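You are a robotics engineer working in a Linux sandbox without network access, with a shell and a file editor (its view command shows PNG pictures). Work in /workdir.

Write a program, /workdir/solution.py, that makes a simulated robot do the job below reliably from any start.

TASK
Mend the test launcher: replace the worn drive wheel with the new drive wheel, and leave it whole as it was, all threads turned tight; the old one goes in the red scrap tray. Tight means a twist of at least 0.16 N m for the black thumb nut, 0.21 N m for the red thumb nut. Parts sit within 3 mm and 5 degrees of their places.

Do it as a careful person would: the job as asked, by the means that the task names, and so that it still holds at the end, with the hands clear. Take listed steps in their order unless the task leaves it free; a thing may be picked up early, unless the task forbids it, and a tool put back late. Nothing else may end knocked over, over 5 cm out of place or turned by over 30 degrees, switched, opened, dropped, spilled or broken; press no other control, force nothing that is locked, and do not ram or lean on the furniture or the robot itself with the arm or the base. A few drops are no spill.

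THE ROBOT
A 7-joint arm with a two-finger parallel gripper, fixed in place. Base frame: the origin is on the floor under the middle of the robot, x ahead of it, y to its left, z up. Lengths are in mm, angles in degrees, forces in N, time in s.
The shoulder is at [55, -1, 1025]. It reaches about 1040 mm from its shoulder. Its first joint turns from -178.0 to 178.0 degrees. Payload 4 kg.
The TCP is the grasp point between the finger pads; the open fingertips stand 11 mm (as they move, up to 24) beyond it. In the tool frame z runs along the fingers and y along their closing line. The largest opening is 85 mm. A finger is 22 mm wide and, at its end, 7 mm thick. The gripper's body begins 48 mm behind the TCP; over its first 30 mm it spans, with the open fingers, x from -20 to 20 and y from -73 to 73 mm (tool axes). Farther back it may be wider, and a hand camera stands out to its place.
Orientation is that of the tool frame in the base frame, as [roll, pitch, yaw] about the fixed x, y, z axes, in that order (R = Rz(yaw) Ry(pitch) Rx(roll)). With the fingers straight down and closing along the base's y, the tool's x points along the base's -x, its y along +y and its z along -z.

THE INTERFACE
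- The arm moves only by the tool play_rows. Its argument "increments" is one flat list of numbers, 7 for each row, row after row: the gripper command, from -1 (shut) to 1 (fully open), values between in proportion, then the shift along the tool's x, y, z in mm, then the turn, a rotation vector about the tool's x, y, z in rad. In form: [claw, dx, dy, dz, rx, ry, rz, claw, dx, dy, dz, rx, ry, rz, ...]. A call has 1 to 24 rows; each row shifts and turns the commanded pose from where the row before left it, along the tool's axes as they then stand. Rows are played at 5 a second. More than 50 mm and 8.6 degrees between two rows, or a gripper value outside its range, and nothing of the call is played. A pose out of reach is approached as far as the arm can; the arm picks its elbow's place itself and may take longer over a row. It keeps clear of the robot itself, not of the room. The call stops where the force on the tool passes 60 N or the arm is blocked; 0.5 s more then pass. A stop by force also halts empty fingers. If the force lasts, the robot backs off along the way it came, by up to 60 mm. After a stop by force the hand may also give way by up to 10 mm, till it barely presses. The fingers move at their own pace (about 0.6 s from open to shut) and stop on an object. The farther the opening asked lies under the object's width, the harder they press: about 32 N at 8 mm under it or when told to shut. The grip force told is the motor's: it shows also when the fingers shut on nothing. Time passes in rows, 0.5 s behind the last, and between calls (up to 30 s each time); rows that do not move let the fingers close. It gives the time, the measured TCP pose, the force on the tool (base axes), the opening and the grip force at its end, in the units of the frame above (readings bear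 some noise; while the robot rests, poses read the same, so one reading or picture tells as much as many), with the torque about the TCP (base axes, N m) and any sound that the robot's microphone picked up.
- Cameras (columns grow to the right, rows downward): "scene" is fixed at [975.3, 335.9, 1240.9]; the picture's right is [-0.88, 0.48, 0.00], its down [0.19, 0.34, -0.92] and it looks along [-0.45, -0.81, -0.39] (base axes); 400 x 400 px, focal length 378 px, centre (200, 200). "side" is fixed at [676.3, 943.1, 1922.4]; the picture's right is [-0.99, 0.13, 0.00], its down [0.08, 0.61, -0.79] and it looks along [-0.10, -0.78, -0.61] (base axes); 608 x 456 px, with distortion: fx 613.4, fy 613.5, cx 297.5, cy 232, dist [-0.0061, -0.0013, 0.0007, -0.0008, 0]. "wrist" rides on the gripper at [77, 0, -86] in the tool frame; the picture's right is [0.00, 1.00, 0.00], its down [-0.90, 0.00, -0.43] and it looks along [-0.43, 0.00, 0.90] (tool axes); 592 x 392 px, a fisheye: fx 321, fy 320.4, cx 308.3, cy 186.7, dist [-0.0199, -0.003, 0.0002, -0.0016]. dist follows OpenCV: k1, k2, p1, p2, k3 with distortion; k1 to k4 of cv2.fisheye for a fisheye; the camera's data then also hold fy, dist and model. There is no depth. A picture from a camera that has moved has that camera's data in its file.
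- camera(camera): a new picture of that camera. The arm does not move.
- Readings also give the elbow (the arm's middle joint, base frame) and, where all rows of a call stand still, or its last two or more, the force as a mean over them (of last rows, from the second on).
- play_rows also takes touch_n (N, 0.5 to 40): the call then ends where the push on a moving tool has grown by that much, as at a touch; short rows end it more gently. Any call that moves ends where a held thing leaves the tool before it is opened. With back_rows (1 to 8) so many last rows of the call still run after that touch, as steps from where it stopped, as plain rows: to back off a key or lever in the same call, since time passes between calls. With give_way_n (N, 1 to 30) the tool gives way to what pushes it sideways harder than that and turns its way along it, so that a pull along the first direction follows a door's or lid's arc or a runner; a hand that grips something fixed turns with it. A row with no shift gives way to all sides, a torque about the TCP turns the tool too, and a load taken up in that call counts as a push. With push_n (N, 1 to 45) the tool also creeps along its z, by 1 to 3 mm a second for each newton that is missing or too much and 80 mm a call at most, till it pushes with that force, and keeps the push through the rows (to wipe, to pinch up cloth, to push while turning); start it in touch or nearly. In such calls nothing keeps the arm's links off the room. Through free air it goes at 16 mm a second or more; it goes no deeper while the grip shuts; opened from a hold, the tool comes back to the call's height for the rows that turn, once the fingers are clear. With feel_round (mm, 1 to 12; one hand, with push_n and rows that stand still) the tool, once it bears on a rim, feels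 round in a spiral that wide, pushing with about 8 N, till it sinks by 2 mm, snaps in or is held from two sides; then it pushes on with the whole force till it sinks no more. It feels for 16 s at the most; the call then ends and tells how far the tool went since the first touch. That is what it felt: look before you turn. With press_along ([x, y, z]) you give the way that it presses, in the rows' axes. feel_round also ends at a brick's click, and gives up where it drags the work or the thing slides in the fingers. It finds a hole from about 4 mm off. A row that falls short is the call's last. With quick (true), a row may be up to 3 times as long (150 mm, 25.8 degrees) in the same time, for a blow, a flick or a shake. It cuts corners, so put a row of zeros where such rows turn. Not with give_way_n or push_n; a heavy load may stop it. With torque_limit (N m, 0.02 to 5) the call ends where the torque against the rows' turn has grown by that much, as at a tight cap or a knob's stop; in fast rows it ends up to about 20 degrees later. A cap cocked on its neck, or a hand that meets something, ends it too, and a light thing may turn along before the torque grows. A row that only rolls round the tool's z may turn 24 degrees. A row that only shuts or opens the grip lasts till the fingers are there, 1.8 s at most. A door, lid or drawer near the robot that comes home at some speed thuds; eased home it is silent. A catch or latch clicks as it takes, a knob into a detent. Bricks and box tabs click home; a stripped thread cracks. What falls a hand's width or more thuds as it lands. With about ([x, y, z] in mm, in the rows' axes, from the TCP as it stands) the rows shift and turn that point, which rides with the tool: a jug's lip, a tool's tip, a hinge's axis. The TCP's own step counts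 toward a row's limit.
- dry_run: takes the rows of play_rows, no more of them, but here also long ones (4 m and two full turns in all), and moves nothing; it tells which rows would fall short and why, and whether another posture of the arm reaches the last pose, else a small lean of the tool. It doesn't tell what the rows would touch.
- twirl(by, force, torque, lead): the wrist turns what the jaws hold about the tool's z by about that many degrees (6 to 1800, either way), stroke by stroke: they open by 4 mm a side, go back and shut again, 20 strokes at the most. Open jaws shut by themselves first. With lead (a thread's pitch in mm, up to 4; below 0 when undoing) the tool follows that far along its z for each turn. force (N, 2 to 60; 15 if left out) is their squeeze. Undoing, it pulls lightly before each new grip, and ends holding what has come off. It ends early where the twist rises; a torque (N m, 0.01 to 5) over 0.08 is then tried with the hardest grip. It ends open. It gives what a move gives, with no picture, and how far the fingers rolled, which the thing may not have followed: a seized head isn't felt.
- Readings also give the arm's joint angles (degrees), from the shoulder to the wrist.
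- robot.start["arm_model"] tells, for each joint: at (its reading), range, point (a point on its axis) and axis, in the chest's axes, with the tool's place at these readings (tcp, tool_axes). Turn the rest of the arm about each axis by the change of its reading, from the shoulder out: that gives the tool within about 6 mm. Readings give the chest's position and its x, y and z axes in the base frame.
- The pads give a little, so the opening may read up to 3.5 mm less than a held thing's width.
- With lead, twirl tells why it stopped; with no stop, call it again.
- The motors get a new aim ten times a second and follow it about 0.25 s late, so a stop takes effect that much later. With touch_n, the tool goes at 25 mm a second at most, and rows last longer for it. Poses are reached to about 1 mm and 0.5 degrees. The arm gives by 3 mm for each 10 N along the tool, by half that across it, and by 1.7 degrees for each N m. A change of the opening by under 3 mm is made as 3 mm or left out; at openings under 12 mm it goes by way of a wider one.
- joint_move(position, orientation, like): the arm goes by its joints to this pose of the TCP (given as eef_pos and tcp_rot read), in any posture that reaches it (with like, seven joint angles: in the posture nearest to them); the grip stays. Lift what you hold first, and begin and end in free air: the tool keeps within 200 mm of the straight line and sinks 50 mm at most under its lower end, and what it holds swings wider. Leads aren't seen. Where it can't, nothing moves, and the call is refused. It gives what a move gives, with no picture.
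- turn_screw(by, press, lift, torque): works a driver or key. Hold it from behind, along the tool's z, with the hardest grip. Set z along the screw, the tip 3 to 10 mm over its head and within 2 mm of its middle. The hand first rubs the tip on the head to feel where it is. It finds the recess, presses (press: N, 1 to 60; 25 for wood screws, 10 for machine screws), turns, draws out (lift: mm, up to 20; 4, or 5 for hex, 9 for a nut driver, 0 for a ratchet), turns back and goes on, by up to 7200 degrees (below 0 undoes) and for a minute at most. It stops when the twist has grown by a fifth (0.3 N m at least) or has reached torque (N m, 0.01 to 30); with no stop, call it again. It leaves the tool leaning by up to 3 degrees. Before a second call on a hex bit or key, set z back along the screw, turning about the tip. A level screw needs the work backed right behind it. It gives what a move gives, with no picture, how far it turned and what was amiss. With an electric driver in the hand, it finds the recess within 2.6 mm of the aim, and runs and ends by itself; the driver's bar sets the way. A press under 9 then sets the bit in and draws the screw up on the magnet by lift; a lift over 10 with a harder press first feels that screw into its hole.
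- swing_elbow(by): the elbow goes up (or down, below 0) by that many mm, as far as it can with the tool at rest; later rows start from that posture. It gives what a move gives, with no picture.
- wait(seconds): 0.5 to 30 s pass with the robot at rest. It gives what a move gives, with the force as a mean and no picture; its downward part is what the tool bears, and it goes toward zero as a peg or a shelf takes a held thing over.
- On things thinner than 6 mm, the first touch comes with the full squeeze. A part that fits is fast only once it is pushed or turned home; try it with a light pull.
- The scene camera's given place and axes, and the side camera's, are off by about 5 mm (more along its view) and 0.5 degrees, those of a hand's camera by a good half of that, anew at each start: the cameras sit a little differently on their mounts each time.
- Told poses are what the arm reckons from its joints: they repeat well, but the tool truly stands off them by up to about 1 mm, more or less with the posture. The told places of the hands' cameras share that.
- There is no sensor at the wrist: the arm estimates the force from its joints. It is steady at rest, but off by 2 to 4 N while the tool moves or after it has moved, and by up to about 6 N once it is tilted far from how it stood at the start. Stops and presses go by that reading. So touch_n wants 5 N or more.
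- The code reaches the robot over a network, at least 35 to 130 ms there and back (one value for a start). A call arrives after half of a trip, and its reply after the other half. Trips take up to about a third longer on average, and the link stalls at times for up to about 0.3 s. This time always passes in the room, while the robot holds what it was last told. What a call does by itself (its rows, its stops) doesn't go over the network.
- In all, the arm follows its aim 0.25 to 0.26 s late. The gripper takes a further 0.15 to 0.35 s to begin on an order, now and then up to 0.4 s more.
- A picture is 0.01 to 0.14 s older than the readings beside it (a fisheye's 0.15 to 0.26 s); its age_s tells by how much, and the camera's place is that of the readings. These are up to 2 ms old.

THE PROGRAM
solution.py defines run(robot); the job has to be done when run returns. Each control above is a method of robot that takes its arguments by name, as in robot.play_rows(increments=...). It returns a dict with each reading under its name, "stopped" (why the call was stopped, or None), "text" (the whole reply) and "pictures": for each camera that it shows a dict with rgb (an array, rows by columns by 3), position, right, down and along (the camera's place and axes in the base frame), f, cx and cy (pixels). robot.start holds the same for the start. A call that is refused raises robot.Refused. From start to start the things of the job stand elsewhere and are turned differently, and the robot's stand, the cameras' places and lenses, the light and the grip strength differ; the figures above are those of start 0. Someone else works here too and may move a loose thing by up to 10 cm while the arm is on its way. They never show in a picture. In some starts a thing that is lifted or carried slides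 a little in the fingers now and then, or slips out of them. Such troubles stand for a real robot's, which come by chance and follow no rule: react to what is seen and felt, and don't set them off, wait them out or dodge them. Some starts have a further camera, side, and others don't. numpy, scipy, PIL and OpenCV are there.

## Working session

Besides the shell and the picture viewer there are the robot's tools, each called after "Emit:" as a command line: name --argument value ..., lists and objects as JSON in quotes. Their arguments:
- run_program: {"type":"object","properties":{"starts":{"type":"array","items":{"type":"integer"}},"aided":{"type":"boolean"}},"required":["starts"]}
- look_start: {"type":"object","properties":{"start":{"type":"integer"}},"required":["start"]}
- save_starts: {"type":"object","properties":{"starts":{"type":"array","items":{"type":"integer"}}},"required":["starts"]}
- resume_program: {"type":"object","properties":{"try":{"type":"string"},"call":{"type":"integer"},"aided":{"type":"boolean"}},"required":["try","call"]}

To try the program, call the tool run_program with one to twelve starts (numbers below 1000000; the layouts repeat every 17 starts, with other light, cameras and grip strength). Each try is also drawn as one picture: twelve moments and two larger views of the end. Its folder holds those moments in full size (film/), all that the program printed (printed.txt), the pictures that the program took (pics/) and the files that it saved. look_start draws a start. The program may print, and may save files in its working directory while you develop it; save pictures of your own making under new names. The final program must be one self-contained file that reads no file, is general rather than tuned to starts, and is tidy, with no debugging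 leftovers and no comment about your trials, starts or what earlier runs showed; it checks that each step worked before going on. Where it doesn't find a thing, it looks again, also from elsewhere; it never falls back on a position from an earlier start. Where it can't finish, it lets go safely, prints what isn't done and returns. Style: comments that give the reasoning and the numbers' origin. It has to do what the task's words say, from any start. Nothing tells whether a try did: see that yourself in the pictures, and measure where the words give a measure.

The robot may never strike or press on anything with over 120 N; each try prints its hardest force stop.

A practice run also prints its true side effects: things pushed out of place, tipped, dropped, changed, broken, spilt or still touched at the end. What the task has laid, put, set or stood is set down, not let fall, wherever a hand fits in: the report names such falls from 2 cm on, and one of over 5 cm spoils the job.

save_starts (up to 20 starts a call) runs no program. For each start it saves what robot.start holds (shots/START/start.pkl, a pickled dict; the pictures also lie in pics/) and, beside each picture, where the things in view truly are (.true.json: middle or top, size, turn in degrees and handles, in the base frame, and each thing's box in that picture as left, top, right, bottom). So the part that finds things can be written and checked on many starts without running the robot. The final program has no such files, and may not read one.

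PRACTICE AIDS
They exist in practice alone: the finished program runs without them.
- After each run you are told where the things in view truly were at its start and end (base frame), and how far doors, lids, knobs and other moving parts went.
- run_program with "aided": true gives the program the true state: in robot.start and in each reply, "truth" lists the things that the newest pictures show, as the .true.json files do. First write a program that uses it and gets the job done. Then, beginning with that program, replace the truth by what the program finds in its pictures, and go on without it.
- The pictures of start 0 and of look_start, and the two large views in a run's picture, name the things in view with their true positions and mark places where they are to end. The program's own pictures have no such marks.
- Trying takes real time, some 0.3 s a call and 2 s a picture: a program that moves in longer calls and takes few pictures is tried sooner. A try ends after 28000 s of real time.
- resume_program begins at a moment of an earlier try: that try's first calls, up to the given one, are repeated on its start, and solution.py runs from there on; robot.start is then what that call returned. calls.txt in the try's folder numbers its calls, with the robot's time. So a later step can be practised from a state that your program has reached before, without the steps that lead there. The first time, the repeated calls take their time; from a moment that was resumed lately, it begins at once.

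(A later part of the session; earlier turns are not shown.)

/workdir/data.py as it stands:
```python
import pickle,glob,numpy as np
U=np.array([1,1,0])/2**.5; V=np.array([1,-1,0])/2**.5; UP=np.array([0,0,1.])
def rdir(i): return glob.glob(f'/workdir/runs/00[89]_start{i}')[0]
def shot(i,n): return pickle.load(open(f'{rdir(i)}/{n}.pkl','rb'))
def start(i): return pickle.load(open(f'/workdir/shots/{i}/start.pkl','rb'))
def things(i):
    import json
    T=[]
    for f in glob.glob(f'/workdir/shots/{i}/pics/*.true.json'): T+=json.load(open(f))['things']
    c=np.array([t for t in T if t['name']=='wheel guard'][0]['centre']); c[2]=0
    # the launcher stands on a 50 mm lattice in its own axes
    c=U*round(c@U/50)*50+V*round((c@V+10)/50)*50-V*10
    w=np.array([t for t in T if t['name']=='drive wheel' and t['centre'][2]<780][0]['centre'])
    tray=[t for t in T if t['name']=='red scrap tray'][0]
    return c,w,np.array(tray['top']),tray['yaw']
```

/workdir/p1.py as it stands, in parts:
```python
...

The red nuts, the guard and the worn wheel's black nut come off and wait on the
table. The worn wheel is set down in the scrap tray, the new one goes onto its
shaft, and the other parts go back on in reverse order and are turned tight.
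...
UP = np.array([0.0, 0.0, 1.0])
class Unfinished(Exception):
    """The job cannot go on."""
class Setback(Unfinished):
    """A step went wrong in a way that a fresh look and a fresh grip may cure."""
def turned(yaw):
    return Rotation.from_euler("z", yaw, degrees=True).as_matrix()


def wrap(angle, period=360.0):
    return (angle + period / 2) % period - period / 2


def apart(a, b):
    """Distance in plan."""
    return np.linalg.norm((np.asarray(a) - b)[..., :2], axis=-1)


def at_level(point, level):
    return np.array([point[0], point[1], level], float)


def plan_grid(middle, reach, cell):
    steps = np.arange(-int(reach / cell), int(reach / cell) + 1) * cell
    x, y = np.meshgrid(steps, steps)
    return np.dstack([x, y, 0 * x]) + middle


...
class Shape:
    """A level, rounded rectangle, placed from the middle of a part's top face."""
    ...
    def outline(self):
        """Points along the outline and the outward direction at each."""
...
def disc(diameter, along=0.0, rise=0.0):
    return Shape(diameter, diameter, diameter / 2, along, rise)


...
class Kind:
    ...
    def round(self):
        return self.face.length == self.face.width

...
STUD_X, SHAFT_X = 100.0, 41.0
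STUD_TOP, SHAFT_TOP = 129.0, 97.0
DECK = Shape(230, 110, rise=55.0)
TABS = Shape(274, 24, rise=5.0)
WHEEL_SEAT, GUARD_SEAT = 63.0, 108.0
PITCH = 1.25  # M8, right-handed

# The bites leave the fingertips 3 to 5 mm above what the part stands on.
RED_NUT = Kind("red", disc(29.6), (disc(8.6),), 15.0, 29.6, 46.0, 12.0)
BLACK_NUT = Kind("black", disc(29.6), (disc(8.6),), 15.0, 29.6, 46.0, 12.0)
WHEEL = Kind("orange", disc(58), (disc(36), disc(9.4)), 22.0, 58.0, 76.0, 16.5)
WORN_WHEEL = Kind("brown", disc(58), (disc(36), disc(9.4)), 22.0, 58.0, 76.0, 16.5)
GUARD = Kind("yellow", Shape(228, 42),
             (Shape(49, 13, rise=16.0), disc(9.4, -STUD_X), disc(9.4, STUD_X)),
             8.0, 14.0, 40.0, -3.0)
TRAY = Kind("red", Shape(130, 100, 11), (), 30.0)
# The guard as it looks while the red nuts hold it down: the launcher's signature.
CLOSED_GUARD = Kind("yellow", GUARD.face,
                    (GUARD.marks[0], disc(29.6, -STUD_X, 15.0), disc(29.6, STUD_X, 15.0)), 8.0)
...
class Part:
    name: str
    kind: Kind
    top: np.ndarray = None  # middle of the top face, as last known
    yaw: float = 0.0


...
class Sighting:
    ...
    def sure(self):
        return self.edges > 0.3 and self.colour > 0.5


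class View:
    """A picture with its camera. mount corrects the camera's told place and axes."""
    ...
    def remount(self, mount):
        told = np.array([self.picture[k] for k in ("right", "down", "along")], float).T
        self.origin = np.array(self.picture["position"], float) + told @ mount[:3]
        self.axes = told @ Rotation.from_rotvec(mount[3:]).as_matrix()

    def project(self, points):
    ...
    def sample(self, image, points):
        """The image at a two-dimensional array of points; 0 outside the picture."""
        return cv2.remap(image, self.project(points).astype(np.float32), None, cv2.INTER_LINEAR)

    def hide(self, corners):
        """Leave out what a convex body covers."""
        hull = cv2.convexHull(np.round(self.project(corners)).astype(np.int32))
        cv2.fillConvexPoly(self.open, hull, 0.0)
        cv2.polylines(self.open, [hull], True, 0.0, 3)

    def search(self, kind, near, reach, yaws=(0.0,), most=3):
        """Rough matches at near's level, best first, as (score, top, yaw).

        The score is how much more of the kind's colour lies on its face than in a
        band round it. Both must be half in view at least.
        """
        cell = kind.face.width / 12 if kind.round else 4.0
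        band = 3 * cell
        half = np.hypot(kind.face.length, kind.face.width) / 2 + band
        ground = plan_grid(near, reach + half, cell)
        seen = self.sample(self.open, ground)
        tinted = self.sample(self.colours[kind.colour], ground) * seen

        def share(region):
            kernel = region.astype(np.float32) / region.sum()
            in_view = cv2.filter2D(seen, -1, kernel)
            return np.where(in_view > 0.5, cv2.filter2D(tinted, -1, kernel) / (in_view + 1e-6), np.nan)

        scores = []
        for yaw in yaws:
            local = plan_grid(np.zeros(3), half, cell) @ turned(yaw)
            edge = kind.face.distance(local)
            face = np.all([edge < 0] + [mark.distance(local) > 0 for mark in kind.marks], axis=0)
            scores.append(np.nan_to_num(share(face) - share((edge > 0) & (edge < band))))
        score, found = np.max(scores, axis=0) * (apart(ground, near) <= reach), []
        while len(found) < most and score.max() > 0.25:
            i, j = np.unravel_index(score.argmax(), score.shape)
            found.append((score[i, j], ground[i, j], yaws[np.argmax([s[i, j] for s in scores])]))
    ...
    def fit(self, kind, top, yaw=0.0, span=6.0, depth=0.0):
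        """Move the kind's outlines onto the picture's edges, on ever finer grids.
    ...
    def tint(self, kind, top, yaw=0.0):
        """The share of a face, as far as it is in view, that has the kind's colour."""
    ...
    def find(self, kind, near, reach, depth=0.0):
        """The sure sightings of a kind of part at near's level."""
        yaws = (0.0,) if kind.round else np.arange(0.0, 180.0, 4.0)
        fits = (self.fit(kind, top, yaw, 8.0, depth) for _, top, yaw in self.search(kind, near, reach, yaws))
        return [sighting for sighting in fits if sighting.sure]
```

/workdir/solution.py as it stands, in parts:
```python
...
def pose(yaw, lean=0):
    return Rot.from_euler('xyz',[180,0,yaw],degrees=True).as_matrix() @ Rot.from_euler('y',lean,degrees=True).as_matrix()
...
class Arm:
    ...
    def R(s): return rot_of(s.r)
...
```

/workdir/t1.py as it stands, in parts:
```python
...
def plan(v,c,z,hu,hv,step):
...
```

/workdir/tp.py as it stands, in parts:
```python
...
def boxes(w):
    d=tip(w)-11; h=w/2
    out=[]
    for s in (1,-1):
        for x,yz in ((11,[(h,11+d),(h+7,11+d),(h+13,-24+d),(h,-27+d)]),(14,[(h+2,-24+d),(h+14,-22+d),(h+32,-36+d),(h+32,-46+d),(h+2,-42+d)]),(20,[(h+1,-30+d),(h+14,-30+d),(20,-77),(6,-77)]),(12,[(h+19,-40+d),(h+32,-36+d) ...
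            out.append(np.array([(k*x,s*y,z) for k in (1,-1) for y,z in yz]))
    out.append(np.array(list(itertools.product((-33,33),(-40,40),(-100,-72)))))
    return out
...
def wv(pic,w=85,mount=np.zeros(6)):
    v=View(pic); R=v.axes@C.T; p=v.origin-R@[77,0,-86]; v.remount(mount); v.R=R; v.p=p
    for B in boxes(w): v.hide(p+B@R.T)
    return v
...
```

```bash
cd /workdir && python3 - <<'E'
s=open('p1.py').read()
s=s.replace("cell = kind.face.width / 12 if kind.round else 4.0\n        band = 3 * cell","cell, band = (kind.face.width / 12, kind.face.width / 4) if kind.round else (6.0, 14.0)")
s=s.replace("def search(self, kind, near, reach, yaws=(0.0,), most=3):","def search(self, kind, near, reach, most=4):")
s=s.replace("        scores = []\n        for yaw in yaws:","        scores, yaws = [], [0.0] if kind.round else np.arange(0.0, 180.0, 6.0)\n        for yaw in yaws:")
s=s.replace("""        yaws = (0.0,) if kind.round else np.arange(0.0, 180.0, 4.0)
        fits = (self.fit(kind, top, yaw, 8.0, depth) for _, top, yaw in self.search(kind, near, reach, yaws))
        return [sighting for sighting in fits if sighting.sure]
""","""        fits = (self.fit(kind, top, yaw, 8.0, depth) for _, top, yaw in self.search(kind, near, reach))
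        return [sighting for sighting in fits if sighting.sure]

    def launchers(self):
        \"\"\"Rough matches of the closed guard on a bench of any usual height, best first.\"\"\"
        found = []
        for level in np.arange(740.0, 990.0, 30.0):
            ahead = self.axes[:, 2] * (level - self.origin[2]) / self.axes[2, 2]
            found += self.search(CLOSED_GUARD, self.origin + ahead, 500.0, 2)
        return sorted(found, key=lambda match: -match[0])
""")
s=s.replace("self.edges > 0.3 and self.colour > 0.5","self.edges > 0.4 and self.colour > 0.7")
open('p1.py','w').write(s)
E
cat > tp3.py <<'E'
from tp import *
np.set_printoptions(precision=1,suppress=True,linewidth=220)
az=lambda p:np.degrees(np.arctan2(p[1],p[0]-60))
for i in range(17):
    c,w,t,ty=things(i); out=f'{i:2d} '; t0=time.time()
    for cam in ('scene','side'):
        L=View(start(i)['pictures'][cam]).launchers()
        out+=cam+' '+' '.join(f'{s:.2f}:{az(p)-az(c):.0f}/{p[2]:.0f}' for s,p,y in L[:3])+' '
    for n in ('s0','s2'):
        v=wv(shot(i,n)['pic']); L=v.launchers()
        for sc,p,y in L[:1]:
            s=v.fit(CLOSED_GUARD,p,y,span=10,depth=20)
            out+=f'| {sc:.2f} {p[2]:.0f} -> {s.top-at_level(c,856)} y{wrap(s.yaw-45,180):.1f} ({s.edges:.2f},{s.colour:.2f})'
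    print(out,'%.1fs'%(time.time()-t0))
E
time python3 tp3.py
```

```text
 0 scene 0.64:6/890 0.62:13/920 0.60:18/950 side 0.61:7/920 0.61:9/950 0.61:13/980 | 0.74 860 -> [ 3.3 -2.7 -3.9] y0.1 (0.63,0.99)| 0.73 830 -> [ 3.  -3.5 -0.9] y-0.0 (0.64,0.95) 7.5s
 1 scene 0.66:11/920 0.65:5/890 0.62:19/950 side 0.64:7/920 0.64:4/890 0.64:17/980 | 0.77 860 -> [ 4.9 -1.9  0.6] y-0.1 (0.71,0.99)| 0.73 860 -> [ 5.  -2.7  4. ] y-0.2 (0.58,0.95) 7.0s
 2 scene 0.63:-8/830 0.62:9/890 0.60:-14/800 side 0.66:-4/950 0.66:-4/920 0.65:-1/890 | 0.74 860 -> [ 3.2 -1.3  1.3] y-0.3 (0.52,0.99)| 0.76 860 -> [ 2.8 -2.8  4. ] y-0.2 (0.55,0.95) 7.2s
 3 scene 0.64:16/920 0.63:23/950 0.63:12/920 side 0.71:8/950 0.70:5/920 0.70:10/980 | 0.75 860 -> [ 0.4 -0.9 -2.4] y0.0 (0.71,0.99)| 0.72 860 -> [-0.3 -1.8 -2.5] y-0.2 (0.55,0.95) 7.3s
 4 scene 0.65:25/980 0.64:17/950 0.63:9/920 side 0.67:-6/830 0.66:8/920 0.66:-11/800 | 0.77 860 -> [ 2.4 -0.1  5.9] y-0.2 (0.69,0.99)| 0.74 860 -> [ 2.1 -0.9  7.4] y-0.1 (0.54,0.95) 7.2s
 5 scene 0.65:15/920 0.62:13/920 0.62:9/890 side 0.61:8/920 0.61:15/980 0.61:11/950 | 0.78 860 -> [1.8 3.3 1.2] y0.2 (0.61,0.98)| 0.76 860 -> [0.8 3.5 4. ] y0.2 (0.61,0.95) 7.1s
 6 scene 0.65:-21/800 0.64:19/890 0.63:-11/830 side 0.68:6/920 0.67:4/890 0.66:9/950 | 0.75 860 -> [ 4.9  0.1 -2.8] y-0.1 (0.67,0.99)| 0.74 860 -> [ 4.4 -0.5 -1.4] y-0.1 (0.51,0.95) 7.3s
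 7 scene 0.63:21/950 0.63:13/920 0.63:30/980 side 0.70:2/890 0.69:4/920 0.69:-1/860 | 0.75 860 -> [ 1.9 -4.3  2.1] y0.1 (0.69,0.99)| 0.75 860 -> [ 1.  -4.5  2. ] y0.1 (0.56,0.95) 7.5s
 8 scene 0.57:15/920 0.57:8/890 0.57:-2/860 side 0.68:9/950 0.68:6/920 0.67:12/980 | 0.75 860 -> [ 1.2 -1.5  3.2] y-0.2 (0.68,0.99)| 0.73 860 -> [ 2.  -1.7  4. ] y-0.1 (0.50,0.95) 7.5s
 9 scene 0.67:26/920 0.65:44/950 0.59:10/890 side 0.63:3/920 0.62:6/950 0.62:11/980 | 0.74 860 -> [ 2.3  4.7 -4.5] y0.0 (0.72,0.99)| 0.72 860 -> [ 2.1  4.4 -2.8] y-0.1 (0.64,0.95) 7.4s
10 scene 0.64:-16/800 0.63:34/920 0.63:-4/830 side 0.73:2/890 0.70:5/920 0.68:7/950 | 0.75 860 -> [-1.9  2.2 -3.5] y0.3 (0.67,0.98)| 0.75 860 -> [-3.5  3.  -1.6] y0.3 (0.52,0.95) 7.4s
11 scene 0.64:11/920 0.63:7/890 0.61:14/920 side 0.69:7/950 0.69:10/980 0.69:4/920 | 0.75 860 -> [ 1.6  3.5 -0.8] y0.1 (0.70,0.99)| 0.72 860 -> [ 1.1  4.2 -0.8] y0.2 (0.57,0.95) 7.2s
12 scene 0.64:7/890 0.63:12/920 0.62:16/920 side 0.60:20/980 0.60:9/920 0.59:13/950 | 0.74 860 -> [ 1.8  1.2 -6.5] y-0.2 (0.71,0.99)| 0.74 860 -> [ 2.   0.7 -4.6] y-0.3 (0.58,0.95) 7.0s
13 scene 0.64:8/890 0.62:17/920 0.61:-21/770 side 0.71:-7/830 0.69:-2/860 0.69:-15/770 | 0.76 860 -> [-2.   1.3 -0.5] y0.2 (0.67,0.99)| 0.74 860 -> [-3.1  1.3  0.8] y0.2 (0.60,0.95) 7.2s
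14 scene 0.68:33/950 0.67:21/920 0.64:31/950 side 0.64:7/950 0.64:10/980 0.63:5/920 | 0.75 860 -> [ 0.8  1.5 -5.4] y0.1 (0.63,0.99)| 0.73 860 -> [ 0.2  1.6 -3.5] y0.1 (0.58,0.95) 7.3s
15 scene 0.64:10/890 0.63:3/860 0.63:19/920 side 0.61:15/950 0.61:9/920 0.60:20/980 | 0.75 860 -> [ 0.7 -2.2 -0.3] y-0.2 (0.68,0.99)| 0.72 860 -> [-0.2 -2.5  0.6] y-0.1 (0.53,0.96) 7.1s
16 scene 0.65:8/890 0.65:14/920 0.63:2/860 side 0.63:6/920 0.62:8/950 0.62:12/980 | 0.76 860 -> [2.3 0.8 4. ] y-0.1 (0.71,0.99)| 0.71 860 -> [ 1.7 -0.3  5.7] y-0.1 (0.59,0.95) 7.2s
real	2m3.863s
user	2m3.781s
sys	0m0.235s
```

```bash
cd /workdir && python3 - <<'E'
s=open('p1.py').read()
a=s.index("\n    def launchers(self):")
s=s[:a]+'''
    def launchers(self, levels):
        """Rough matches of the closed guard at any of these levels, best first."""
        found = []
        for level in levels:
            ahead = self.axes[:, 2] * (level - self.origin[2]) / self.axes[2, 2]
            found += self.search(CLOSED_GUARD, self.origin + ahead, 500.0, 2)
        return sorted(found, key=lambda match: -match[0])
'''
s=s.replace('''    def hide(self, corners):
        """Leave out what a convex body covers."""
        hull = cv2.convexHull(np.round(self.project(corners)).astype(np.int32))
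        cv2.fillConvexPoly(self.open, hull, 0.0)
        cv2.polylines(self.open, [hull], True, 0.0, 3)
''','''    def behind(self, bodies):
        """What is left of the open picture beside these convex bodies."""
        mask = self.open.copy()
        for points in bodies:
            hull = cv2.convexHull(np.round(self.project(points)).astype(np.int32))
            cv2.fillConvexPoly(mask, hull, 0.0)
            cv2.polylines(mask, [hull], True, 0.0, 3)
        return mask
''')
s=s.replace('''    top: np.ndarray = None  # middle of the top face, as last known
    yaw: float = 0.0
''','''    top: np.ndarray = None  # middle of the top face; None while it is not known
    yaw: float = 0.0

    def distance(self, points, shape=None):
        return (shape or self.kind.face).distance((points - self.top) @ turned(self.yaw))

    def hull(self, margin=0.0):
        """Points round the part's top and foot, and across its underside."""
        points, normals = self.kind.face.outline()
        rim, foot = points + margin * normals, self.kind.height * UP
        return self.top + np.vstack([rim, rim - foot, rim / 2 - foot]) @ turned(self.yaw).T
''')
s=s.replace('''DECK = Shape(230, 110, rise=55.0)
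TABS = Shape(274, 24, rise=5.0)
WHEEL_SEAT, GUARD_SEAT = 63.0, 108.0
PITCH = 1.25  # M8, right-handed
''','''WHEEL_TOP, BLACK_NUT_TOP, GUARD_TOP, RED_NUT_TOP = 85.0, 100.0, 116.0, 131.0
DECK = Kind(None, Shape(230, 110), (), 55.0)
TABS = Kind(None, Shape(274, 24), (), 5.0)
POST = Kind(None, disc(14), (), STUD_TOP)
SHAFT = Kind(None, disc(12), (), SHAFT_TOP)
PITCH = 1.25  # M8, right-handed
THREAD = 7.8  # a loose nut rests this far above its seat: 6.0 to 6.4 turns
''')
open('p1.py','w').write(s)
s=open('tp.py').read()
s=s.replace("    for B in boxes(w): v.hide(p+B@R.T)","    v.open=v.behind([p+B@R.T for B in boxes(w)])")
open('tp.py','w').write(s)
E
cat > p2.py <<'E'


# -------------------------------------------------------------------- the arm

SHOULDER = np.array([60.0, 0.0, 1025.0])  # on the first joint's axis (arm_model)
WRIST_BACK = 309.5   # from the TCP to the wrist's bending joint (arm_model)
WRIST_REACH = 727.0  # the stretched arm's 735 mm, less a margin
SWING = 135.0        # the yaw keeps this near to the arm's bearing: clear of the last joint's stops
LOOK_DOWN = 25.0     # the lean at which the hand camera looks straight down
STROKE = 190.0       # eight rows just under the 24 degrees that a row may roll


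def tool_axes(yaw, lean=0.0):
    """Fingers down, the camera toward yaw; lean tips the fingers toward the camera's side."""
    return turned(yaw) @ Rotation.from_euler("XY", [180, lean], degrees=True).as_matrix()


def bearing(point):
    return np.degrees(np.arctan2(point[1] - SHOULDER[1], point[0] - SHOULDER[0]))


def ceiling(point, axes):
    """The highest level that the TCP reaches over a point."""
    wrist = point - WRIST_BACK * axes[:, 2]
    spare = WRIST_REACH**2 - apart(wrist, SHOULDER)**2
    return SHOULDER[2] + np.sqrt(spare) + WRIST_BACK * axes[2, 2] if spare > 0 else -np.inf


def fingertip(opening):
    """How far the tips stand beyond the TCP: 11 mm open, 24 shut, on links of 57.5 mm."""
    return np.sqrt(57.5**2 - (opening / 2 - 5.5)**2) - 33.0


def prism(x_from, x_to, section):
    """Points about 6 mm apart on the sides of a prism along the tool's x."""
    section = np.array(section, float)
    ring = np.vstack([np.linspace(a, b, int(np.linalg.norm(b - a) / 6) + 2)
                      for a, b in zip(section, np.roll(section, 1, axis=0))])
    return np.array([(x, *yz) for x in np.linspace(x_from, x_to, int((x_to - x_from) / 6) + 2) for yz in ring])


def fingers(opening):
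    """Pads, knuckles, links and palm in the tool frame, traced in the hand camera's picture."""
    y, z = opening / 2, fingertip(opening)
    half = [prism(-11, 11, [(y, z), (y + 7, z), (y + 13, z - 35), (y, z - 38)]),
            prism(-14, 14, [(y + 2, z - 35), (y + 14, z - 33), (y + 32, z - 47), (y + 32, z - 57), (y + 2, z - 53)]),
            prism(-20, 20, [(y + 1, z - 41), (y + 14, z - 41), (20, -77), (6, -77)]),
            prism(-12, 12, [(y + 19, z - 51), (y + 32, z - 47), (73, -72), (60, -90), (30, -80)])]
    palm = prism(-33, 33, [(-40, -72), (40, -72), (40, -100), (-40, -100)])
    return half + [body * [1, -1, 1] for body in half] + [palm]


def hand(opening):
    """Points on the whole hand: fingers, camera and wrist, the last two drawn generously."""
    camera = prism(33, 105, [(-48, -72), (48, -72), (48, -130), (-48, -130)])
    wrist = prism(-48, 48, [(-48, -130), (48, -130), (48, -300), (-48, -300)])
    return np.vstack(fingers(opening) + [camera, wrist[::5]])


class Arm:
    """Turns places into rows. Rows count from the commanded pose, so that is kept here."""

    def __init__(self, robot):
        self.robot = robot
        self.reading = robot.start
        self.gap = 85.0  # the opening asked for
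        self.resume()

    @property
    def tcp(self):
        return np.array(self.reading["eef_pos"], float)

    @property
    def axes(self):
        return Rotation.from_euler("xyz", self.reading["tcp_rot"], degrees=True).as_matrix()

    @property
    def opening(self):
        return self.reading["opening"]

    def resume(self):
        """After a stop the robot goes on from the measured pose."""
        self.aim, self.aim_axes = self.tcp, self.axes
        ahead = bearing(self.aim)
        self.yaw = ahead + wrap(np.degrees(np.arctan2(self.axes[0, 1], -self.axes[1, 1])) - ahead)
        self.lean = np.degrees(np.arcsin(self.axes[2, 0]))

    def row(self, shift=(0, 0, 0), turn=(0, 0, 0)):
        return [self.gap / 42.5 - 1, *shift, *turn]

    def play(self, rows, **options):
        """Play rows; tell why they were stopped, if they were."""
        for first in range(0, len(rows), 24):
            numbers = [float(number) for row in rows[first:first + 24] for number in row]
            self.reading = self.robot.play_rows(increments=numbers, **options)
            if self.reading["stopped"]:
                self.resume()
                return self.reading["stopped"]
        return None

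    def go(self, point, yaw=None, lean=None, step=35.0, **options):
        """A straight move that dips where the arm's reach asks for it."""
        yaw = self.yaw if yaw is None else yaw
        lean = self.lean if lean is None else lean
        count = 1 + int(max(np.linalg.norm(point - self.aim) / step,
                            np.hypot(yaw - self.yaw, lean - self.lean) / 7.5))
        rows = []
        for *place, self.yaw, self.lean in np.linspace(
                [*self.aim, self.yaw, self.lean], [*point, yaw, lean], count + 1)[1:]:
            axes = tool_axes(self.yaw, self.lean)
            place = at_level(place, min(place[2], max(ceiling(place, axes), self.aim[2] - step)))
            turn = Rotation.from_matrix(self.aim_axes.T @ axes).as_rotvec()
            rows.append(self.row(self.aim_axes.T @ (place - self.aim), turn))
            self.aim, self.aim_axes = place, axes
        return self.play(rows, **options)

    def move(self, point, yaw=None, lean=None, **options):
        """A move that should meet nothing."""
        stopped = self.go(point, yaw, lean, **options)
        if stopped:
            raise Setback(stopped)
        if np.linalg.norm(self.tcp - self.aim) > 8:
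            self.resume()
            raise Setback("the arm fell short")

    def centre(self, point):
        """Work off the millimetre by which friction in the joints leaves the tool off its aim."""
        for _ in range(4):
            miss = at_level(point - self.tcp, 0)
            if np.linalg.norm(miss) < 0.3:
                return
            self.move(self.aim + 0.7 * miss)

    def feel_down(self, level):
        """Go down at 10 mm/s; tell whether something stopped the tool above that level."""
        return self.go(at_level(self.aim, level), step=2.0, touch_n=7) is not None

    def jaws(self, gap):
        self.gap = gap
        self.play([self.row()])

    def stroke(self, way, let_go=True):
        """Grip a nut and turn it, following its thread (way 1 tightens); open and turn back."""
        roll = np.array([0, 0, way * np.radians(STROKE) / 8])
        lead = way * PITCH * STROKE / 360
        self.gap = 0.0
        rows = [self.row()] + [self.row((0, 0, lead / 8), roll)] * 8
        self.aim = self.aim - lead * UP
        if let_go:
            self.gap = 42.0
            rows += [self.row()] + [self.row(turn=-roll)] * 8
        else:
            self.yaw -= way * STROKE
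            self.aim_axes = tool_axes(self.yaw)
        # Well above the noise of the torque reading, and below where the pads slip.
        return self.play(rows, **({"torque_limit": 0.45} if way > 0 else {}))

    def twirl(self, **options):
        self.reading = self.robot.twirl(**options)
        self.gap = self.opening
        self.resume()
        return self.reading["stopped"] or ""

    def swing_to(self, point, lean):
        """By the joints into the plain posture: elbow up, no joint twisted."""
        yaw = bearing(point)
        self.reading = self.robot.joint_move(
            position=[float(v) for v in point], like=[float(yaw), 20, 0, 70, 0, 60, 0],
            orientation=Rotation.from_matrix(tool_axes(yaw, lean)).as_euler("xyz", degrees=True).tolist())
        self.resume()

    def picture(self):
        # A picture is up to 0.26 s old, so the arm first stands still for longer than that.
        self.play([self.row()] * 2)
        return self.robot.camera(camera="wrist")["pictures"]["wrist"]


# ------------------------------------------------------------------ the table

class Table:
    """A plan of the table: where it has been seen bare, and how high the rest may stand."""

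    CELL = 4.0
    TALLEST = 280.0  # a little over the leaflets that stand on it

    def __init__(self, middle):
        self.points = plan_grid(middle, 560.0, self.CELL)
        self.bare = np.zeros(self.points.shape[:2], bool)

    @property
    def level(self):
        return self.points[0, 0, 2]

    def note(self, view, things):
        """Take in what a view from above shows between the known things."""
        steep = apart(self.points, view.origin) < 1.4 * (view.origin[2] - self.level)
        seen = steep & (view.sample(view.behind([thing.hull(3.0) for thing in things]), self.points) > 0.99)
        self.bare[seen] = view.sample(view.colours["green"], self.points)[seen] > 0.5

    def room(self, mask):
        """For each cell, the distance to the nearest one outside the mask."""
        return cv2.distanceTransform(mask.astype(np.uint8), cv2.DIST_L2, 5) * self.CELL

    def covered(self, things, margin):
        return np.any([thing.distance(self.points) < margin for thing in things], axis=0)

    def tops(self, things, margin=0.0):
        """The levels of the known things, each widened by the margin."""
        tops = np.full(self.bare.shape, self.level)
        for thing in things:
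            for shape in (thing.kind.face, *thing.kind.marks):
                edge, top = thing.distance(self.points, shape), thing.top[2] + shape.rise
                if thing.kind is TRAY:
                    top = np.where(edge < -TRAY_WALL - margin, self.level, top)
                tops = np.where(edge < margin, np.maximum(tops, top), tops)
        return tops

    def heights(self, things, margin, slope, aside=()):
        """Levels to stay above. What is neither bare nor known rises at slope from its edge."""
        unknown = ~self.bare & ~self.covered([*things, *aside], 14.0)
        unknown = cv2.morphologyEx(unknown.astype(np.uint8), cv2.MORPH_OPEN, np.ones((3, 3), np.uint8))
        depth = self.room(unknown) - self.room(unknown == 0) + margin
        return np.maximum(self.tops(things, margin), self.level + np.minimum(slope * depth, self.TALLEST))

    def at(self, plan, points):
        cells = np.round((points - self.points[0, 0])[..., :2] / self.CELL).astype(int)
        cells = np.clip(cells, 0, len(plan) - 1)
        return plan[cells[..., 1], cells[..., 0]]

    def spot(self, part, things):
        """A place for the part: bare all round, near by and well within reach."""
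        room = self.room(self.bare & ~self.covered(things, 0.0))
        half = (part.kind.face.length - part.kind.face.width / 2) / 2 * (not part.kind.round)
        spare = np.min([self.at(room, self.points + x * turned(part.yaw)[:, 0])
                        for x in np.linspace(-half, half, 9)], axis=0) - part.kind.face.width / 2
        # With 45 mm to spare the open fingers fit on any side; 15 mm will do on some.
        reach = apart(self.points, SHOULDER)
        cost = apart(self.points, part.top) + 0.5 * reach + 12 * np.maximum(45 - spare, 0)
        cost[(spare < 15) | (reach < 330) | (reach > 670)] = np.inf
        if np.isinf(cost.min()):
            raise Setback("no bare place on the table")
        return self.points.reshape(-1, 3)[cost.argmin()] + part.kind.height * UP


# -------------------------------------------------------------------- the job

# Places to look from: along and across the launcher, and the camera's turn from facing it.
LOOKOUTS = ((170, -30, 0), (-170, -30, 0), (0, -30, 0),
            (-170, -60, -60), (0, 60, 0), (170, -60, 60), (0, -120, 0))
HOVER = 45.0   # over a grip: the camera sees the whole part, and near enough for 0.3 mm
TIGHT = 0.4    # N m: twice what is asked, for the reading is only good to 0.1
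ATTEMPTS = 6


class Job:
    def __init__(self, robot):
        self.robot = robot
        self.arm = Arm(robot)
        self.mount = np.zeros(6)
        self.table = None
        self.middle, self.yaw = None, 0.0  # the launcher's foot; its x runs along yaw
        self.frame = []                    # its fixed bodies
        self.seats = {}                    # where each of its parts belongs
        self.held, self.hold, self.hold_yaw = None, None, 0.0
        self.guard = Part("guard", GUARD)
        self.red_nuts = [Part("red nut", RED_NUT) for _ in range(2)]
        self.black_nuts = [Part("black nut", BLACK_NUT) for _ in range(2)]
        self.wheels = [Part("wheel", WHEEL) for _ in range(2)]
        self.new_wheel = Part("new wheel", WHEEL)
        self.tray = Part("scrap tray", TRAY)

    # ---- what is known

    def on_launcher(self, x, y, height):
        return self.middle + turned(self.yaw) @ [x, y, height]

    def place_launcher(self, middle, yaw):
        """Lay out the whole launcher. Its y is made to point away from the robot."""
        self.middle, ahead = middle, bearing(middle) - 90
        self.yaw = ahead + wrap(yaw - ahead, 180)
        self.seats = {self.guard: self.on_launcher(0, 0, GUARD_TOP)}
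        bodies = [(DECK, 0), (TABS, 0)]
        for i, side in enumerate((-1, 1)):
            self.seats[self.red_nuts[i]] = self.on_launcher(side * STUD_X, 0, RED_NUT_TOP)
            self.seats[self.black_nuts[i]] = self.on_launcher(side * SHAFT_X, 0, BLACK_NUT_TOP)
            self.seats[self.wheels[i]] = self.on_launcher(side * SHAFT_X, 0, WHEEL_TOP)
            bodies += [(POST, side * STUD_X), (SHAFT, side * SHAFT_X)]
        self.frame = [Part("launcher", kind, self.on_launcher(x, 0, kind.height), self.yaw) for kind, x in bodies]
        for part, seat in self.seats.items():
            part.top, part.yaw = seat, self.yaw
        self.table = Table(middle)

    def things(self, but=None):
        """All that stands at a known place."""
        parts = [self.guard, *self.red_nuts, *self.black_nuts, *self.wheels, self.new_wheel, self.tray]
        return self.frame + [p for p in parts if p.top is not None and p not in (but, self.held)]

    def on_pin(self, part):
        return part in self.seats and apart(part.top, self.seats[part]) < 3 and part.top[2] > self.seats[part][2] - 3

    def carried(self):
        """The held part, where the hand now has it."""
        return Part(self.held.name, self.held.kind,
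                    self.arm.tcp + self.arm.axes @ self.hold, self.arm.yaw + self.hold_yaw)

    # ---- looking

    def look(self):
        view = View(self.arm.picture(), self.mount)
        view.open = view.behind([self.arm.tcp + body @ self.arm.axes.T for body in fingers(self.arm.opening)])
        if self.table:
            self.table.note(view, self.things() + ([self.carried()] if self.held else []))
        return view

    def look_from(self, x, y, turn):
        """Look down from above all that stands on the table."""
        point = self.on_launcher(x, y, Table.TALLEST + 25)
        self.arm.move(at_level(self.arm.aim, max(point[2], self.arm.aim[2])))
        self.arm.move(point, self.yaw + 90 - turn, LOOK_DOWN)
        return self.look()

    def find_launcher(self):
        """The fixed cameras give its bearing; the hand camera finds it from above."""
        usual = 750.0 + GUARD_TOP  # a bench's usual height is enough for a bearing
        matches = [match for name, picture in self.robot.start["pictures"].items() if name != "wrist"
                   for match in View(picture).launchers([usual])]
        ahead = bearing(max(matches, key=lambda match: match[0])[1] if matches else self.arm.tcp)
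        for aside, lean in ((0, 40), (25, 40), (-25, 40), (0, 25), (50, 50)):
            # As high and as near to the robot as the arm is at rest.
            self.arm.swing_to(at_level(SHOULDER + 400 * turned(ahead + aside)[:, 0], 1110), lean)
            view = self.look()
            for _, top, yaw in view.launchers(usual + np.arange(-120, 121, 30))[:4]:
                seen = view.fit(CLOSED_GUARD, top, yaw, span=10, depth=20)
                if seen.sure:
                    return self.place_launcher(seen.top - GUARD_TOP * UP, seen.yaw)
        raise Unfinished("the launcher is not to be seen")

    def touch(self, top, doubt):
        """Feel with the shut fingertips for the level of a nut's top."""
        self.arm.jaws(0.0)
        tips = fingertip(0.0)
        self.arm.move(top + (tips + doubt) * UP, lean=0.0)
        touched = self.arm.feel_down(top[2] + tips - doubt)
        level = self.arm.tcp[2] - tips
        self.arm.move(self.arm.aim + 20 * UP)
        self.arm.jaws(85.0)
        if not touched:
            raise Setback("the fingertips met no nut")
        return level

    def measure_launcher(self):
        """Place the launcher to half a millimetre, and learn how the hand camera truly sits.

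        A touch gives the level. Each red nut is then seen from three sides: the camera's
        error turns with the hand while the nut stays, so the two can be told apart.
        """
        self.arm.jaws(85.0)
        overviews = [self.look_from(*lookout) for lookout in LOOKOUTS[:3]]
        seen = overviews[-1].fit(CLOSED_GUARD, self.guard.top, self.yaw, span=12, depth=20)
        if not seen.sure:
            raise Setback("the launcher is not where it seemed")
        self.place_launcher(seen.top - GUARD_TOP * UP, seen.yaw)
        studs = [nut.top for nut in self.red_nuts]
        self.arm.move(studs[0] + 90 * UP, self.yaw + 90, 0.0)
        level = self.touch(studs[0], 22.0)

        views = list(overviews)
        for stud, turns in zip(studs, ((0, -90, 90), (90, -90, 0))):
            for turn in turns:
                self.arm.move(at_level(stud, level + HOVER), bearing(stud) + turn, 0.0)
                views.append(self.look())
        sightings = []
        for view, (i, stud) in itertools.product(views, enumerate(studs)):
            if apart(stud, view.origin) < 0.8 * (view.origin[2] - level):
                seen = view.fit(RED_NUT, at_level(stud, level), span=12)
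                sightings += [(view, i, view.project(seen.top))] * bool(seen.sure)

        def misses(guess):
            # Weighted by what is to be expected: 0.5 px, and 3 mm and 0.3 degrees for the mount.
            pixels = []
            for view, i, pixel in sightings:
                view.remount(guess[:6])
                pixels += list(view.project(at_level(guess[6 + 2 * i:], level)) - pixel)
            return np.r_[np.array(pixels) / 0.5, guess[:3] / 3, guess[3:6] / 0.005]

        best = least_squares(misses, np.r_[np.zeros(6), studs[0][:2], studs[1][:2]],
                             loss="soft_l1", x_scale=[1] * 3 + [0.003] * 3 + [1] * 4).x
        span = best[8:] - best[6:8]
        if len(sightings) < 7 or abs(np.linalg.norm(span) - 2 * STUD_X) > 2:
            raise Setback("the views of the red nuts disagree")
        self.mount = best[:6]
        self.place_launcher(at_level(best[6:8] + span / 2, level - RED_NUT_TOP),
                            np.degrees(np.arctan2(span[1], span[0])))
        for view in views:
            view.remount(self.mount)
        for part in (self.new_wheel, self.tray):
            any(self.spot_in(view, part) for view in overviews[::-1])
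        for view in overviews:
            self.table.note(view, self.things())

    def spot_in(self, view, part):
        """Search a view for a part: on the table, or on whatever it may have come to lie."""
        others = self.things(but=part)
        tops = self.table.tops(others)
        levels = [self.table.level]
        if part.kind is not TRAY:
            levels += [self.table.level + DECK.height]
        for level in levels:
            near = at_level(view.origin, level + part.kind.height)
            for seen in sorted(view.find(part.kind, near, 1.3 * (view.origin[2] - near[2])), key=lambda s: -s.edges):
                borne = abs(self.table.at(tops, seen.top) - level) < 6
                if borne and seen.edges > 0.5:
                    part.top, part.yaw = seen.top, part.yaw + wrap(seen.yaw - part.yaw, 180)
                    return True
        return False

    def locate(self, part):
        """Look for a part from one place after the other."""
        part.top = None
        self.arm.jaws(self.arm.gap if self.held else 85.0)
        for lookout in (LOOKOUTS[2], *LOOKOUTS[:2], *LOOKOUTS[3:]):
            view = self.look_from(*lookout)
            if self.spot_in(view, part):
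                return
        raise Setback(f"the {part.name} is not to be seen")

    def find_worn_wheel(self):
        """Tell the worn wheel by its brown, dull tyre; give its index."""
        for turn in (0, 40, -40):
            self.travel(self.on_launcher(0, -40, 200), self.yaw + 90 + turn, 10.0)
            view = self.look()
            wear = [view.tint(WORN_WHEEL, wheel.top) - view.tint(WHEEL, wheel.top) for wheel in self.wheels]
            if max(wear) > 0 and min(wear) < -0.4:
                return int(np.argmax(wear))
        raise Unfinished("neither wheel looks worn beside the other")

    # ---- moving among things

    def travel(self, point, yaw, lean):
        """Up, across and down to the point, or to as near above it as is clear."""
        arm = self.arm
        body = hand(arm.opening)
        if self.held:
            body = np.vstack([body, (self.carried().hull() - arm.tcp) @ arm.axes])
        heights = self.table.heights(self.things(), 10.0, 2.5, [self.held] if self.held else [])
        clear = []
        for *place, turn, tilt in np.linspace([*arm.aim, arm.yaw, arm.lean], [*point, yaw, lean], 40):
            offsets = body @ tool_axes(turn, tilt).T
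            clear.append(np.max(self.table.at(heights, place + offsets) - offsets[:, 2]) + 15)
        level, last = max(clear), max(clear[-1], point[2])
        if level > arm.aim[2] + 1:
            arm.move(at_level(arm.aim, level))
        arm.move(at_level(point, max(level, last)), yaw, lean)
        if level > last + 1:
            arm.move(at_level(point, last))

    def stance(self, options, opening, part):
        """Of (cost, TCP, yaw, lean) choose what is in reach and leaves the hand most room."""
        # Each grade asks for more room, and takes unknown things to be steeper: from
        # a leaning leaflet (68 degrees) to a wall.
        grades = [self.table.heights(self.things(but=part), margin, slope, [part] * (part.top is not None))
                  for margin, slope in ((2, 2.5), (6, 4), (10, 8), (14, 30))]
        body, choices = hand(opening), []
        for cost, tcp, yaw, lean in options:
            yaw = bearing(tcp) + wrap(yaw - bearing(tcp))
            axes, points = tool_axes(yaw, lean), tcp + body @ tool_axes(yaw, lean).T
            grade = sum(np.all(points[:, 2] > self.table.at(heights, points) - 1) for heights in grades)
            if grade and abs(yaw - bearing(tcp)) < SWING and ceiling(tcp, axes) > tcp[2] + HOVER + 10:
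                choices.append((cost + (60, 25, 8, 0)[grade - 1] + abs(yaw - self.arm.yaw) / 40, tcp, yaw, lean))
        if not choices:
            raise Setback(f"no room for the hand at the {part.name}")
        return min(choices, key=lambda choice: choice[0])[1:]

    def yaws(self, kind, yaw):
        """The hand's yaws for a part that lies at yaw."""
        return self.yaw + np.arange(0, 360, 15) if kind.round else (yaw, yaw + 180)

    @staticmethod
    def grip_point(part, yaw, lean):
        """Where the TCP goes so that the pads' ends take the part's sides."""
        kind = part.kind
        pad = (kind.bite + kind.crown) / 2  # from the tips to the middle of the patch that grips
        corner = 11 * abs(np.sin(np.radians(lean)))  # a leaning finger's corner dips by this
        patch = part.top + (pad - kind.bite + corner) * UP
        return patch - (fingertip(kind.girth) - pad) * tool_axes(yaw, lean)[:, 2]

    def reach_for(self, part):
        """Bring the open fingers round a part, having seen it there a moment before."""
        arm = self.arm
        arm.jaws(85.0)
        for _ in range(4):
            if part.top is None:
                self.locate(part)
            options = [(abs(lean), self.grip_point(part, yaw, lean), yaw, lean)
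                       for yaw in self.yaws(part.kind, part.yaw) for lean in (0, 8, 15, 22, 30, -8, -15)]
            tcp, yaw, lean = self.stance(options, part.kind.gape, part)
            self.travel(tcp + HOVER * UP, yaw, lean)
            seen = self.look().fit(part.kind, part.top, part.yaw, span=8)
            if not seen.sure:
                part.top = None
                continue
            shift = apart(seen.top, part.top)
            part.top, part.yaw = seen.top, seen.yaw
            if shift < 5:
                yaw = yaw if part.kind.round else yaw + wrap(part.yaw - yaw, 180)
                return self.lower(self.grip_point(part, yaw, lean), yaw, part.kind.gape)
        raise Setback(f"the {part.name} is not where it was seen")

    def lower(self, tcp, yaw, gape):
        """Lower the open fingers, feeling for what the pictures may have missed."""
        arm = self.arm
        arm.jaws(gape)
        arm.move(tcp + 26 * UP, yaw)
        arm.centre(tcp)
        arm.move(at_level(arm.aim, tcp[2]), step=4.0, touch_n=10)
        arm.centre(tcp)

    def grip(self, part):
        """Shut the jaws, and note how the part lies in them."""
        arm = self.arm
        arm.jaws(0.0)
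        # The pads give, so the opening reads up to 3.5 mm under the part's width.
        if not -4.5 < arm.opening - part.kind.girth < 2.5:
            arm.jaws(part.kind.gape)
            raise Setback(f"the jaws shut to {arm.opening:.0f} mm")
        self.held = part
        self.hold = arm.axes.T @ (part.top - arm.tcp) * [1, 0, 1]  # the jaws centre it across
        self.hold_yaw = 180 * round((part.yaw - arm.yaw) / 180)

    def release(self):
        part, lying = self.held, self.carried()
        part.top, part.yaw, self.held = lying.top, lying.yaw, None
        self.arm.jaws(part.kind.girth + 12)

    def unscrew(self, nut):
        """Undo a nut until a light pull brings it up."""
        arm, seat = self.arm, self.seats[nut]
        first = bearing(seat) - STROKE / 2
        arm.jaws(85.0)
        self.travel(self.grip_point(nut, first, 0) + HOVER * UP, first, 0.0)
        self.lower(self.grip_point(nut, first, 0), first, nut.kind.gape)
        for strokes in (13, 2, 2, 3, 3):  # 13 strokes are 6.9 turns
            for count in range(strokes):
                stopped = arm.stroke(-1, let_go=count < strokes - 1)
                if stopped:
                    raise Setback(stopped)
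            nut.top = seat + THREAD * UP
            self.grip(nut)
            rest = arm.aim
            if not arm.go(rest + 9 * UP, step=1.5, touch_n=10):
                return
            self.check_hold()
            self.held = None
            arm.move(rest)
            arm.jaws(42.0)
            arm.move(rest, first)
        raise Unfinished(f"the {nut.name} does not come off")

    def check_hold(self):
        if self.held and self.arm.opening < self.held.kind.girth - 6:
            part, self.held, part.top = self.held, None, None
            raise Setback(f"the {part.name} slipped out")

    def take(self, part):
        """Pick a part up, from wherever it is."""
        if part.top is not None and part.kind.girth == RED_NUT.girth and self.on_pin(part):
            self.unscrew(part)
        else:
            self.reach_for(part)
            self.grip(part)
        # Off a pin it comes slowly, so that a snag stops the arm and nothing is wrenched.
        rise = self.pin_top(part) + part.kind.height + 6 - self.carried().top[2] if self.on_pin(part) else 8
        self.arm.move(self.arm.aim + max(rise, 1) * UP, step=4.0, touch_n=20)
        self.check_hold()

    def pin_top(self, part):
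        return self.table.level + (STUD_TOP if part.kind in (GUARD, RED_NUT) else SHAFT_TOP)

    def carry_over(self, tops, yaw, leans=(0,)):
        """Carry the held part over one of these places; give the TCP that sets it down there."""
        part, arm = self.held, self.arm
        yaws = self.yaws(part.kind, yaw - self.hold_yaw)
        options = []
        for (rank, top), turn, tilt in itertools.product(enumerate(tops), yaws, leans):
            lean = arm.lean + tilt
            dip = part.kind.face.length / 2 * np.sin(np.radians(abs(tilt)))
            cost = 3 * rank + 3 * abs(tilt) + 200 * (not part.kind.round and turn != yaws[0])
            options.append((cost, top + dip * UP - tool_axes(turn, lean) @ self.hold, turn, lean))
        tcp, turn, lean = self.stance(options, part.kind.girth + 12, part)
        self.travel(tcp + HOVER * UP, turn, lean)
        self.check_hold()
        return tcp

    def set_down(self, tcp):
        """Lower the held part until what is under it bears it; then let go."""
        arm = self.arm
        arm.move(tcp + 32 * UP)
        touched = arm.go(tcp + 10 * UP, step=5.0, touch_n=8) or arm.feel_down(tcp[2] - 12)
        self.check_hold()
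        if not touched or arm.tcp[2] > tcp[2] + 12:
            raise Setback("something else is where the part was to stand")
        self.release()

    def park(self, part):
        """Set the held part down on a bare piece of the table."""
        for _ in range(3):
            things = self.things()
            if part.kind.round and self.on_pin(self.guard):
                # The long guard is the hardest to find room for, so its place is kept free.
                things.append(Part("guard", GUARD, self.table.spot(self.guard, things), self.guard.yaw))
            lying = self.carried()
            top = self.table.spot(lying, things)
            tcp = self.carry_over([top], lying.yaw)
            self.look()
            lying.top = top
            if self.table.bare[lying.distance(self.table.points) < 8].mean() > 0.97:
                self.set_down(tcp)
                part.top = at_level(part.top, top[2])
                return
        raise Setback("the table is not bare where it was")

    # ---- the steps

    def remove(self, part):
        self.take(part)
        self.park(part)

    def scrap(self, wheel):
        """Set the worn wheel down in the tray, which is looked at once more on the way."""
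        tray = self.tray
        self.take(wheel)
        for _ in range(3):
            if tray.top is None:
                self.locate(tray)
            floor = at_level(tray.top, self.table.level + TRAY_FLOOR + wheel.kind.height)
            tcp = self.carry_over([floor + x * turned(tray.yaw)[:, 0] for x in (0, 15, -15)], 0, (0, 7, 14, 21))
            seen = self.look().fit(TRAY, tray.top, tray.yaw, span=8)
            if seen.sure and apart(seen.top, tray.top) < 6:
                self.set_down(tcp)
                break
            tray.top, tray.yaw = (seen.top, seen.yaw) if seen.sure else (None, 0.0)
        else:
            raise Setback("the tray is not where it was seen")
        self.travel(self.arm.aim + 60 * UP, self.arm.yaw, self.arm.lean)
        self.arm.jaws(85.0)
        seen = self.look().fit(wheel.kind, at_level(wheel.top, floor[2]), span=10, depth=6)
        if not seen.sure or tray.distance(seen.top) > -25:
            wheel.top = None
            raise Setback("the worn wheel is not seen in the tray")

    def put_on(self, part):
        """Put a part over its pin, down to its seat or, if it is a nut, to its thread."""
        arm, kind = self.arm, part.kind
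        self.take(part)
        rest = self.seats[part] + THREAD * UP * (kind.girth == RED_NUT.girth)
        self.carry_over([rest], self.yaw)
        perch = self.pin_top(part) + kind.height  # its top, were it to stand on the pin

        def tcp_for(level):
            return at_level(rest, level) - arm.aim_axes @ self.hold

        expected = self.carried()
        seen = self.look().fit(kind, expected.top, expected.yaw, span=4, depth=4)
        DEBUG("inhand", arm.axes.T @ (seen.top - expected.top), seen.yaw - expected.yaw, seen.edges, seen.colour)
        arm.move(tcp_for(perch + 6))
        arm.centre(tcp_for(perch + 6))
        for feel in (True, True, False):
            arm.feel_down(tcp_for(rest[2] - 5)[2])
            self.check_hold()
            above = self.carried().top[2] - rest[2]
            DEBUG("above", above)
            if abs(above) < 2.3:
                self.release()
                part.top, part.yaw = rest, self.yaw
                return
            if feel:
                arm.play([arm.row()] * 5, push_n=8, feel_round=5, press_along=(-arm.axes[2]).tolist())
                arm.resume()
                arm.move(arm.aim + 1.5 * UP)
        arm.move(at_level(arm.aim, tcp_for(perch + 6)[2]), step=4.0, touch_n=25)
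        raise Setback(f"the {part.name} stays {above:.0f} mm above its place")

    def tighten(self, nut):
        """Run a nut down its thread, turn it tight, and feel that it sits as low as it did."""
        arm, seat = self.arm, self.seats[nut]
        first = bearing(seat) + STROKE / 2
        tcp = self.grip_point(nut, first, 0)
        if apart(arm.tcp, tcp) > 2 or abs(arm.lean) > 2:
            self.travel(tcp + HOVER * UP, first, 0.0)
            self.lower(tcp, first, nut.kind.gape)
        arm.move(tcp, first, 0.0)
        arm.centre(tcp)
        # Plain strokes are thrice as fast as twirl; they stop a turn short of the seat.
        for _ in range(int((nut.top[2] - seat[2]) / PITCH * 360 / STROKE) - 1):
            if arm.stroke(1):
                break
        arm.jaws(42.0)
        arm.move(at_level(seat, arm.aim[2]), bearing(seat), 0.0)
        # It is tight once a second go meets the torque at once.
        stops = 0
        for _ in range(6):
            stopped = arm.twirl(by=90 if stops else 720, force=30, torque=TIGHT, lead=PITCH)
            DEBUG("twirl", stopped, arm.reading.get("fingers rolled"), arm.reading.get("strokes"))
            stops = stops + 1 if "rose" in stopped else 0
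            if stops == 2:
                break
        arm.move(arm.aim + 25 * UP, lean=0.0)
        above = self.touch(seat, 12.0) - seat[2]
        DEBUG("nut above", above)
        nut.top = seat + above * UP
        if stops < 2 or abs(above) > 1.5:
            raise Setback(f"the {nut.name} is not tight on its seat")
        nut.top = seat

    def fasten(self, nut):
        self.put_on(nut)
        self.tighten(nut)

    def persist(self, step, *parts):
        """Do a step; after a setback put down what is held and begin the step afresh."""
        for _ in range(ATTEMPTS):
            try:
                self.check_hold()
                if self.held:
                    self.park(self.held)
                return step(*parts)
            except Setback as setback:
                print(f"Trying again: {setback}.")
        raise Unfinished("it kept going wrong")

    def steps(self):
        """Do the job, naming each step before it begins."""
        yield "find the launcher, the new wheel and the tray"
        self.find_launcher()
        self.persist(self.measure_launcher)
        for part in (self.new_wheel, self.tray):
            if part.top is None:
                self.persist(self.locate, part)
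        yield "take off the red nuts and the guard"
        for part in (*self.red_nuts, self.guard):
            self.persist(self.remove, part)
        yield "take the worn wheel off and put it in the tray"
        side = self.persist(self.find_worn_wheel)
        worn, nut = self.wheels[side], self.black_nuts[side]
        worn.name, worn.kind = "worn wheel", WORN_WHEEL
        self.persist(self.remove, nut)
        self.persist(self.scrap, worn)
        yield "fit the new wheel and tighten the black nuts"
        self.seats[self.new_wheel] = self.seats.pop(worn)
        self.persist(self.put_on, self.new_wheel)
        self.persist(self.fasten, nut)
        self.persist(self.tighten, self.black_nuts[1 - side])
        yield "fit the guard and tighten the red nuts"
        self.persist(self.put_on, self.guard)
        for nut in self.red_nuts:
            self.persist(self.fasten, nut)

    def withdraw(self):
        """Leave nothing in the hand, and the hand clear of everything."""
        arm = self.arm
        if self.held:
            try:
                self.park(self.held)
            except Unfinished:
                if self.held:
                    arm.feel_down(self.table.level)
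                    self.release()
        if self.table:
            arm.jaws(max(arm.gap, min(arm.opening + 10, 85.0)))
            arm.go(at_level(arm.aim, self.table.level + Table.TALLEST + 40))


STEPS = 5


def run(robot):
    job, step = Job(robot), None
    try:
        for step in job.steps():
            print(f"Step: {step}.")
        print("Done: the new wheel is in, the launcher is whole and tight, the worn wheel is in the tray.")
    except (Unfinished, robot.Refused) as trouble:
        print(f"Not done: {step}, and all that follows it ({trouble}).")
    job.withdraw()
E
sed -i 's/^TRAY = Kind("red", Shape(130, 100, 11), (), 30.0)/&\nTRAY_WALL, TRAY_FLOOR = 5.0, 4.0/' p1.py
cat > dev.py <<'E'


# ---- development wrapper
import sys as _sys, pickle as _pickle, traceback as _tb
_LOG = open('log.txt', 'w')
def DEBUG(*a):
    print('   ##', *[np.round(x, 2) if isinstance(x, (float, np.ndarray)) else x for x in a], file=_LOG, flush=True)
_run = run
class _Spy:
    def __init__(s, robot):
        s.r = robot; s.start = robot.start; s.Refused = robot.Refused; s.n = 0
    def __getattr__(s, name):
        f = getattr(s.r, name)
        def g(**kw):
            s.n += 1
            st = [x.name for x in _tb.extract_stack()[:-1] if x.name not in ('run', '<module>', 'play', 'steps', 'persist', '<listcomp>') and x.filename == __file__]
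            r = f(**kw)
            k = {a: b for a, b in kw.items() if a not in ('increments', 'press_along', 'like', 'orientation')}
            if name == 'camera':
                print(s.n, 'camera', '>'.join(st), file=_LOG, flush=True)
                if r.get('truth'): _pickle.dump(r['truth'], open('truth_%03d.pkl' % s.n, 'wb'))
            else:
                print(s.n, 't%.0f' % r['time_s'], '>'.join(st), len(kw.get('increments', [])) // 7 or name, k or '', 'p', r['eef_pos'], 'r', [round(x) for x in r['tcp_rot']], 'F', [round(x) for x in r['force']], 'T', r['wrist_torque'][2], 'op', r['opening'], 'J', [int(j) for j in r['joint angles']], (r['stopped'] or '')[:110], r.get('sound', ''), file=_LOG, flush=True)
            return r
        return g
def run(robot):
    import builtins
    def both(*a, **k):
        builtins.print(*a, **k)
        if 'file' not in k: builtins.print('>>>', *a, file=_LOG, flush=True)
    globals()['print'] = both
    np.set_printoptions(suppress=True, linewidth=200)
    _run(_Spy(robot))
E
cat > mk.sh <<'E'
#!/bin/sh
cat p1.py p2.py dev.py > solution.py; python3 -c "import ast;ast.parse(open('solution.py').read())"
E
chmod +x mk.sh; ./mk.sh; wc solution.py
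```

```text
 1137  6387 52681 solution.py
```

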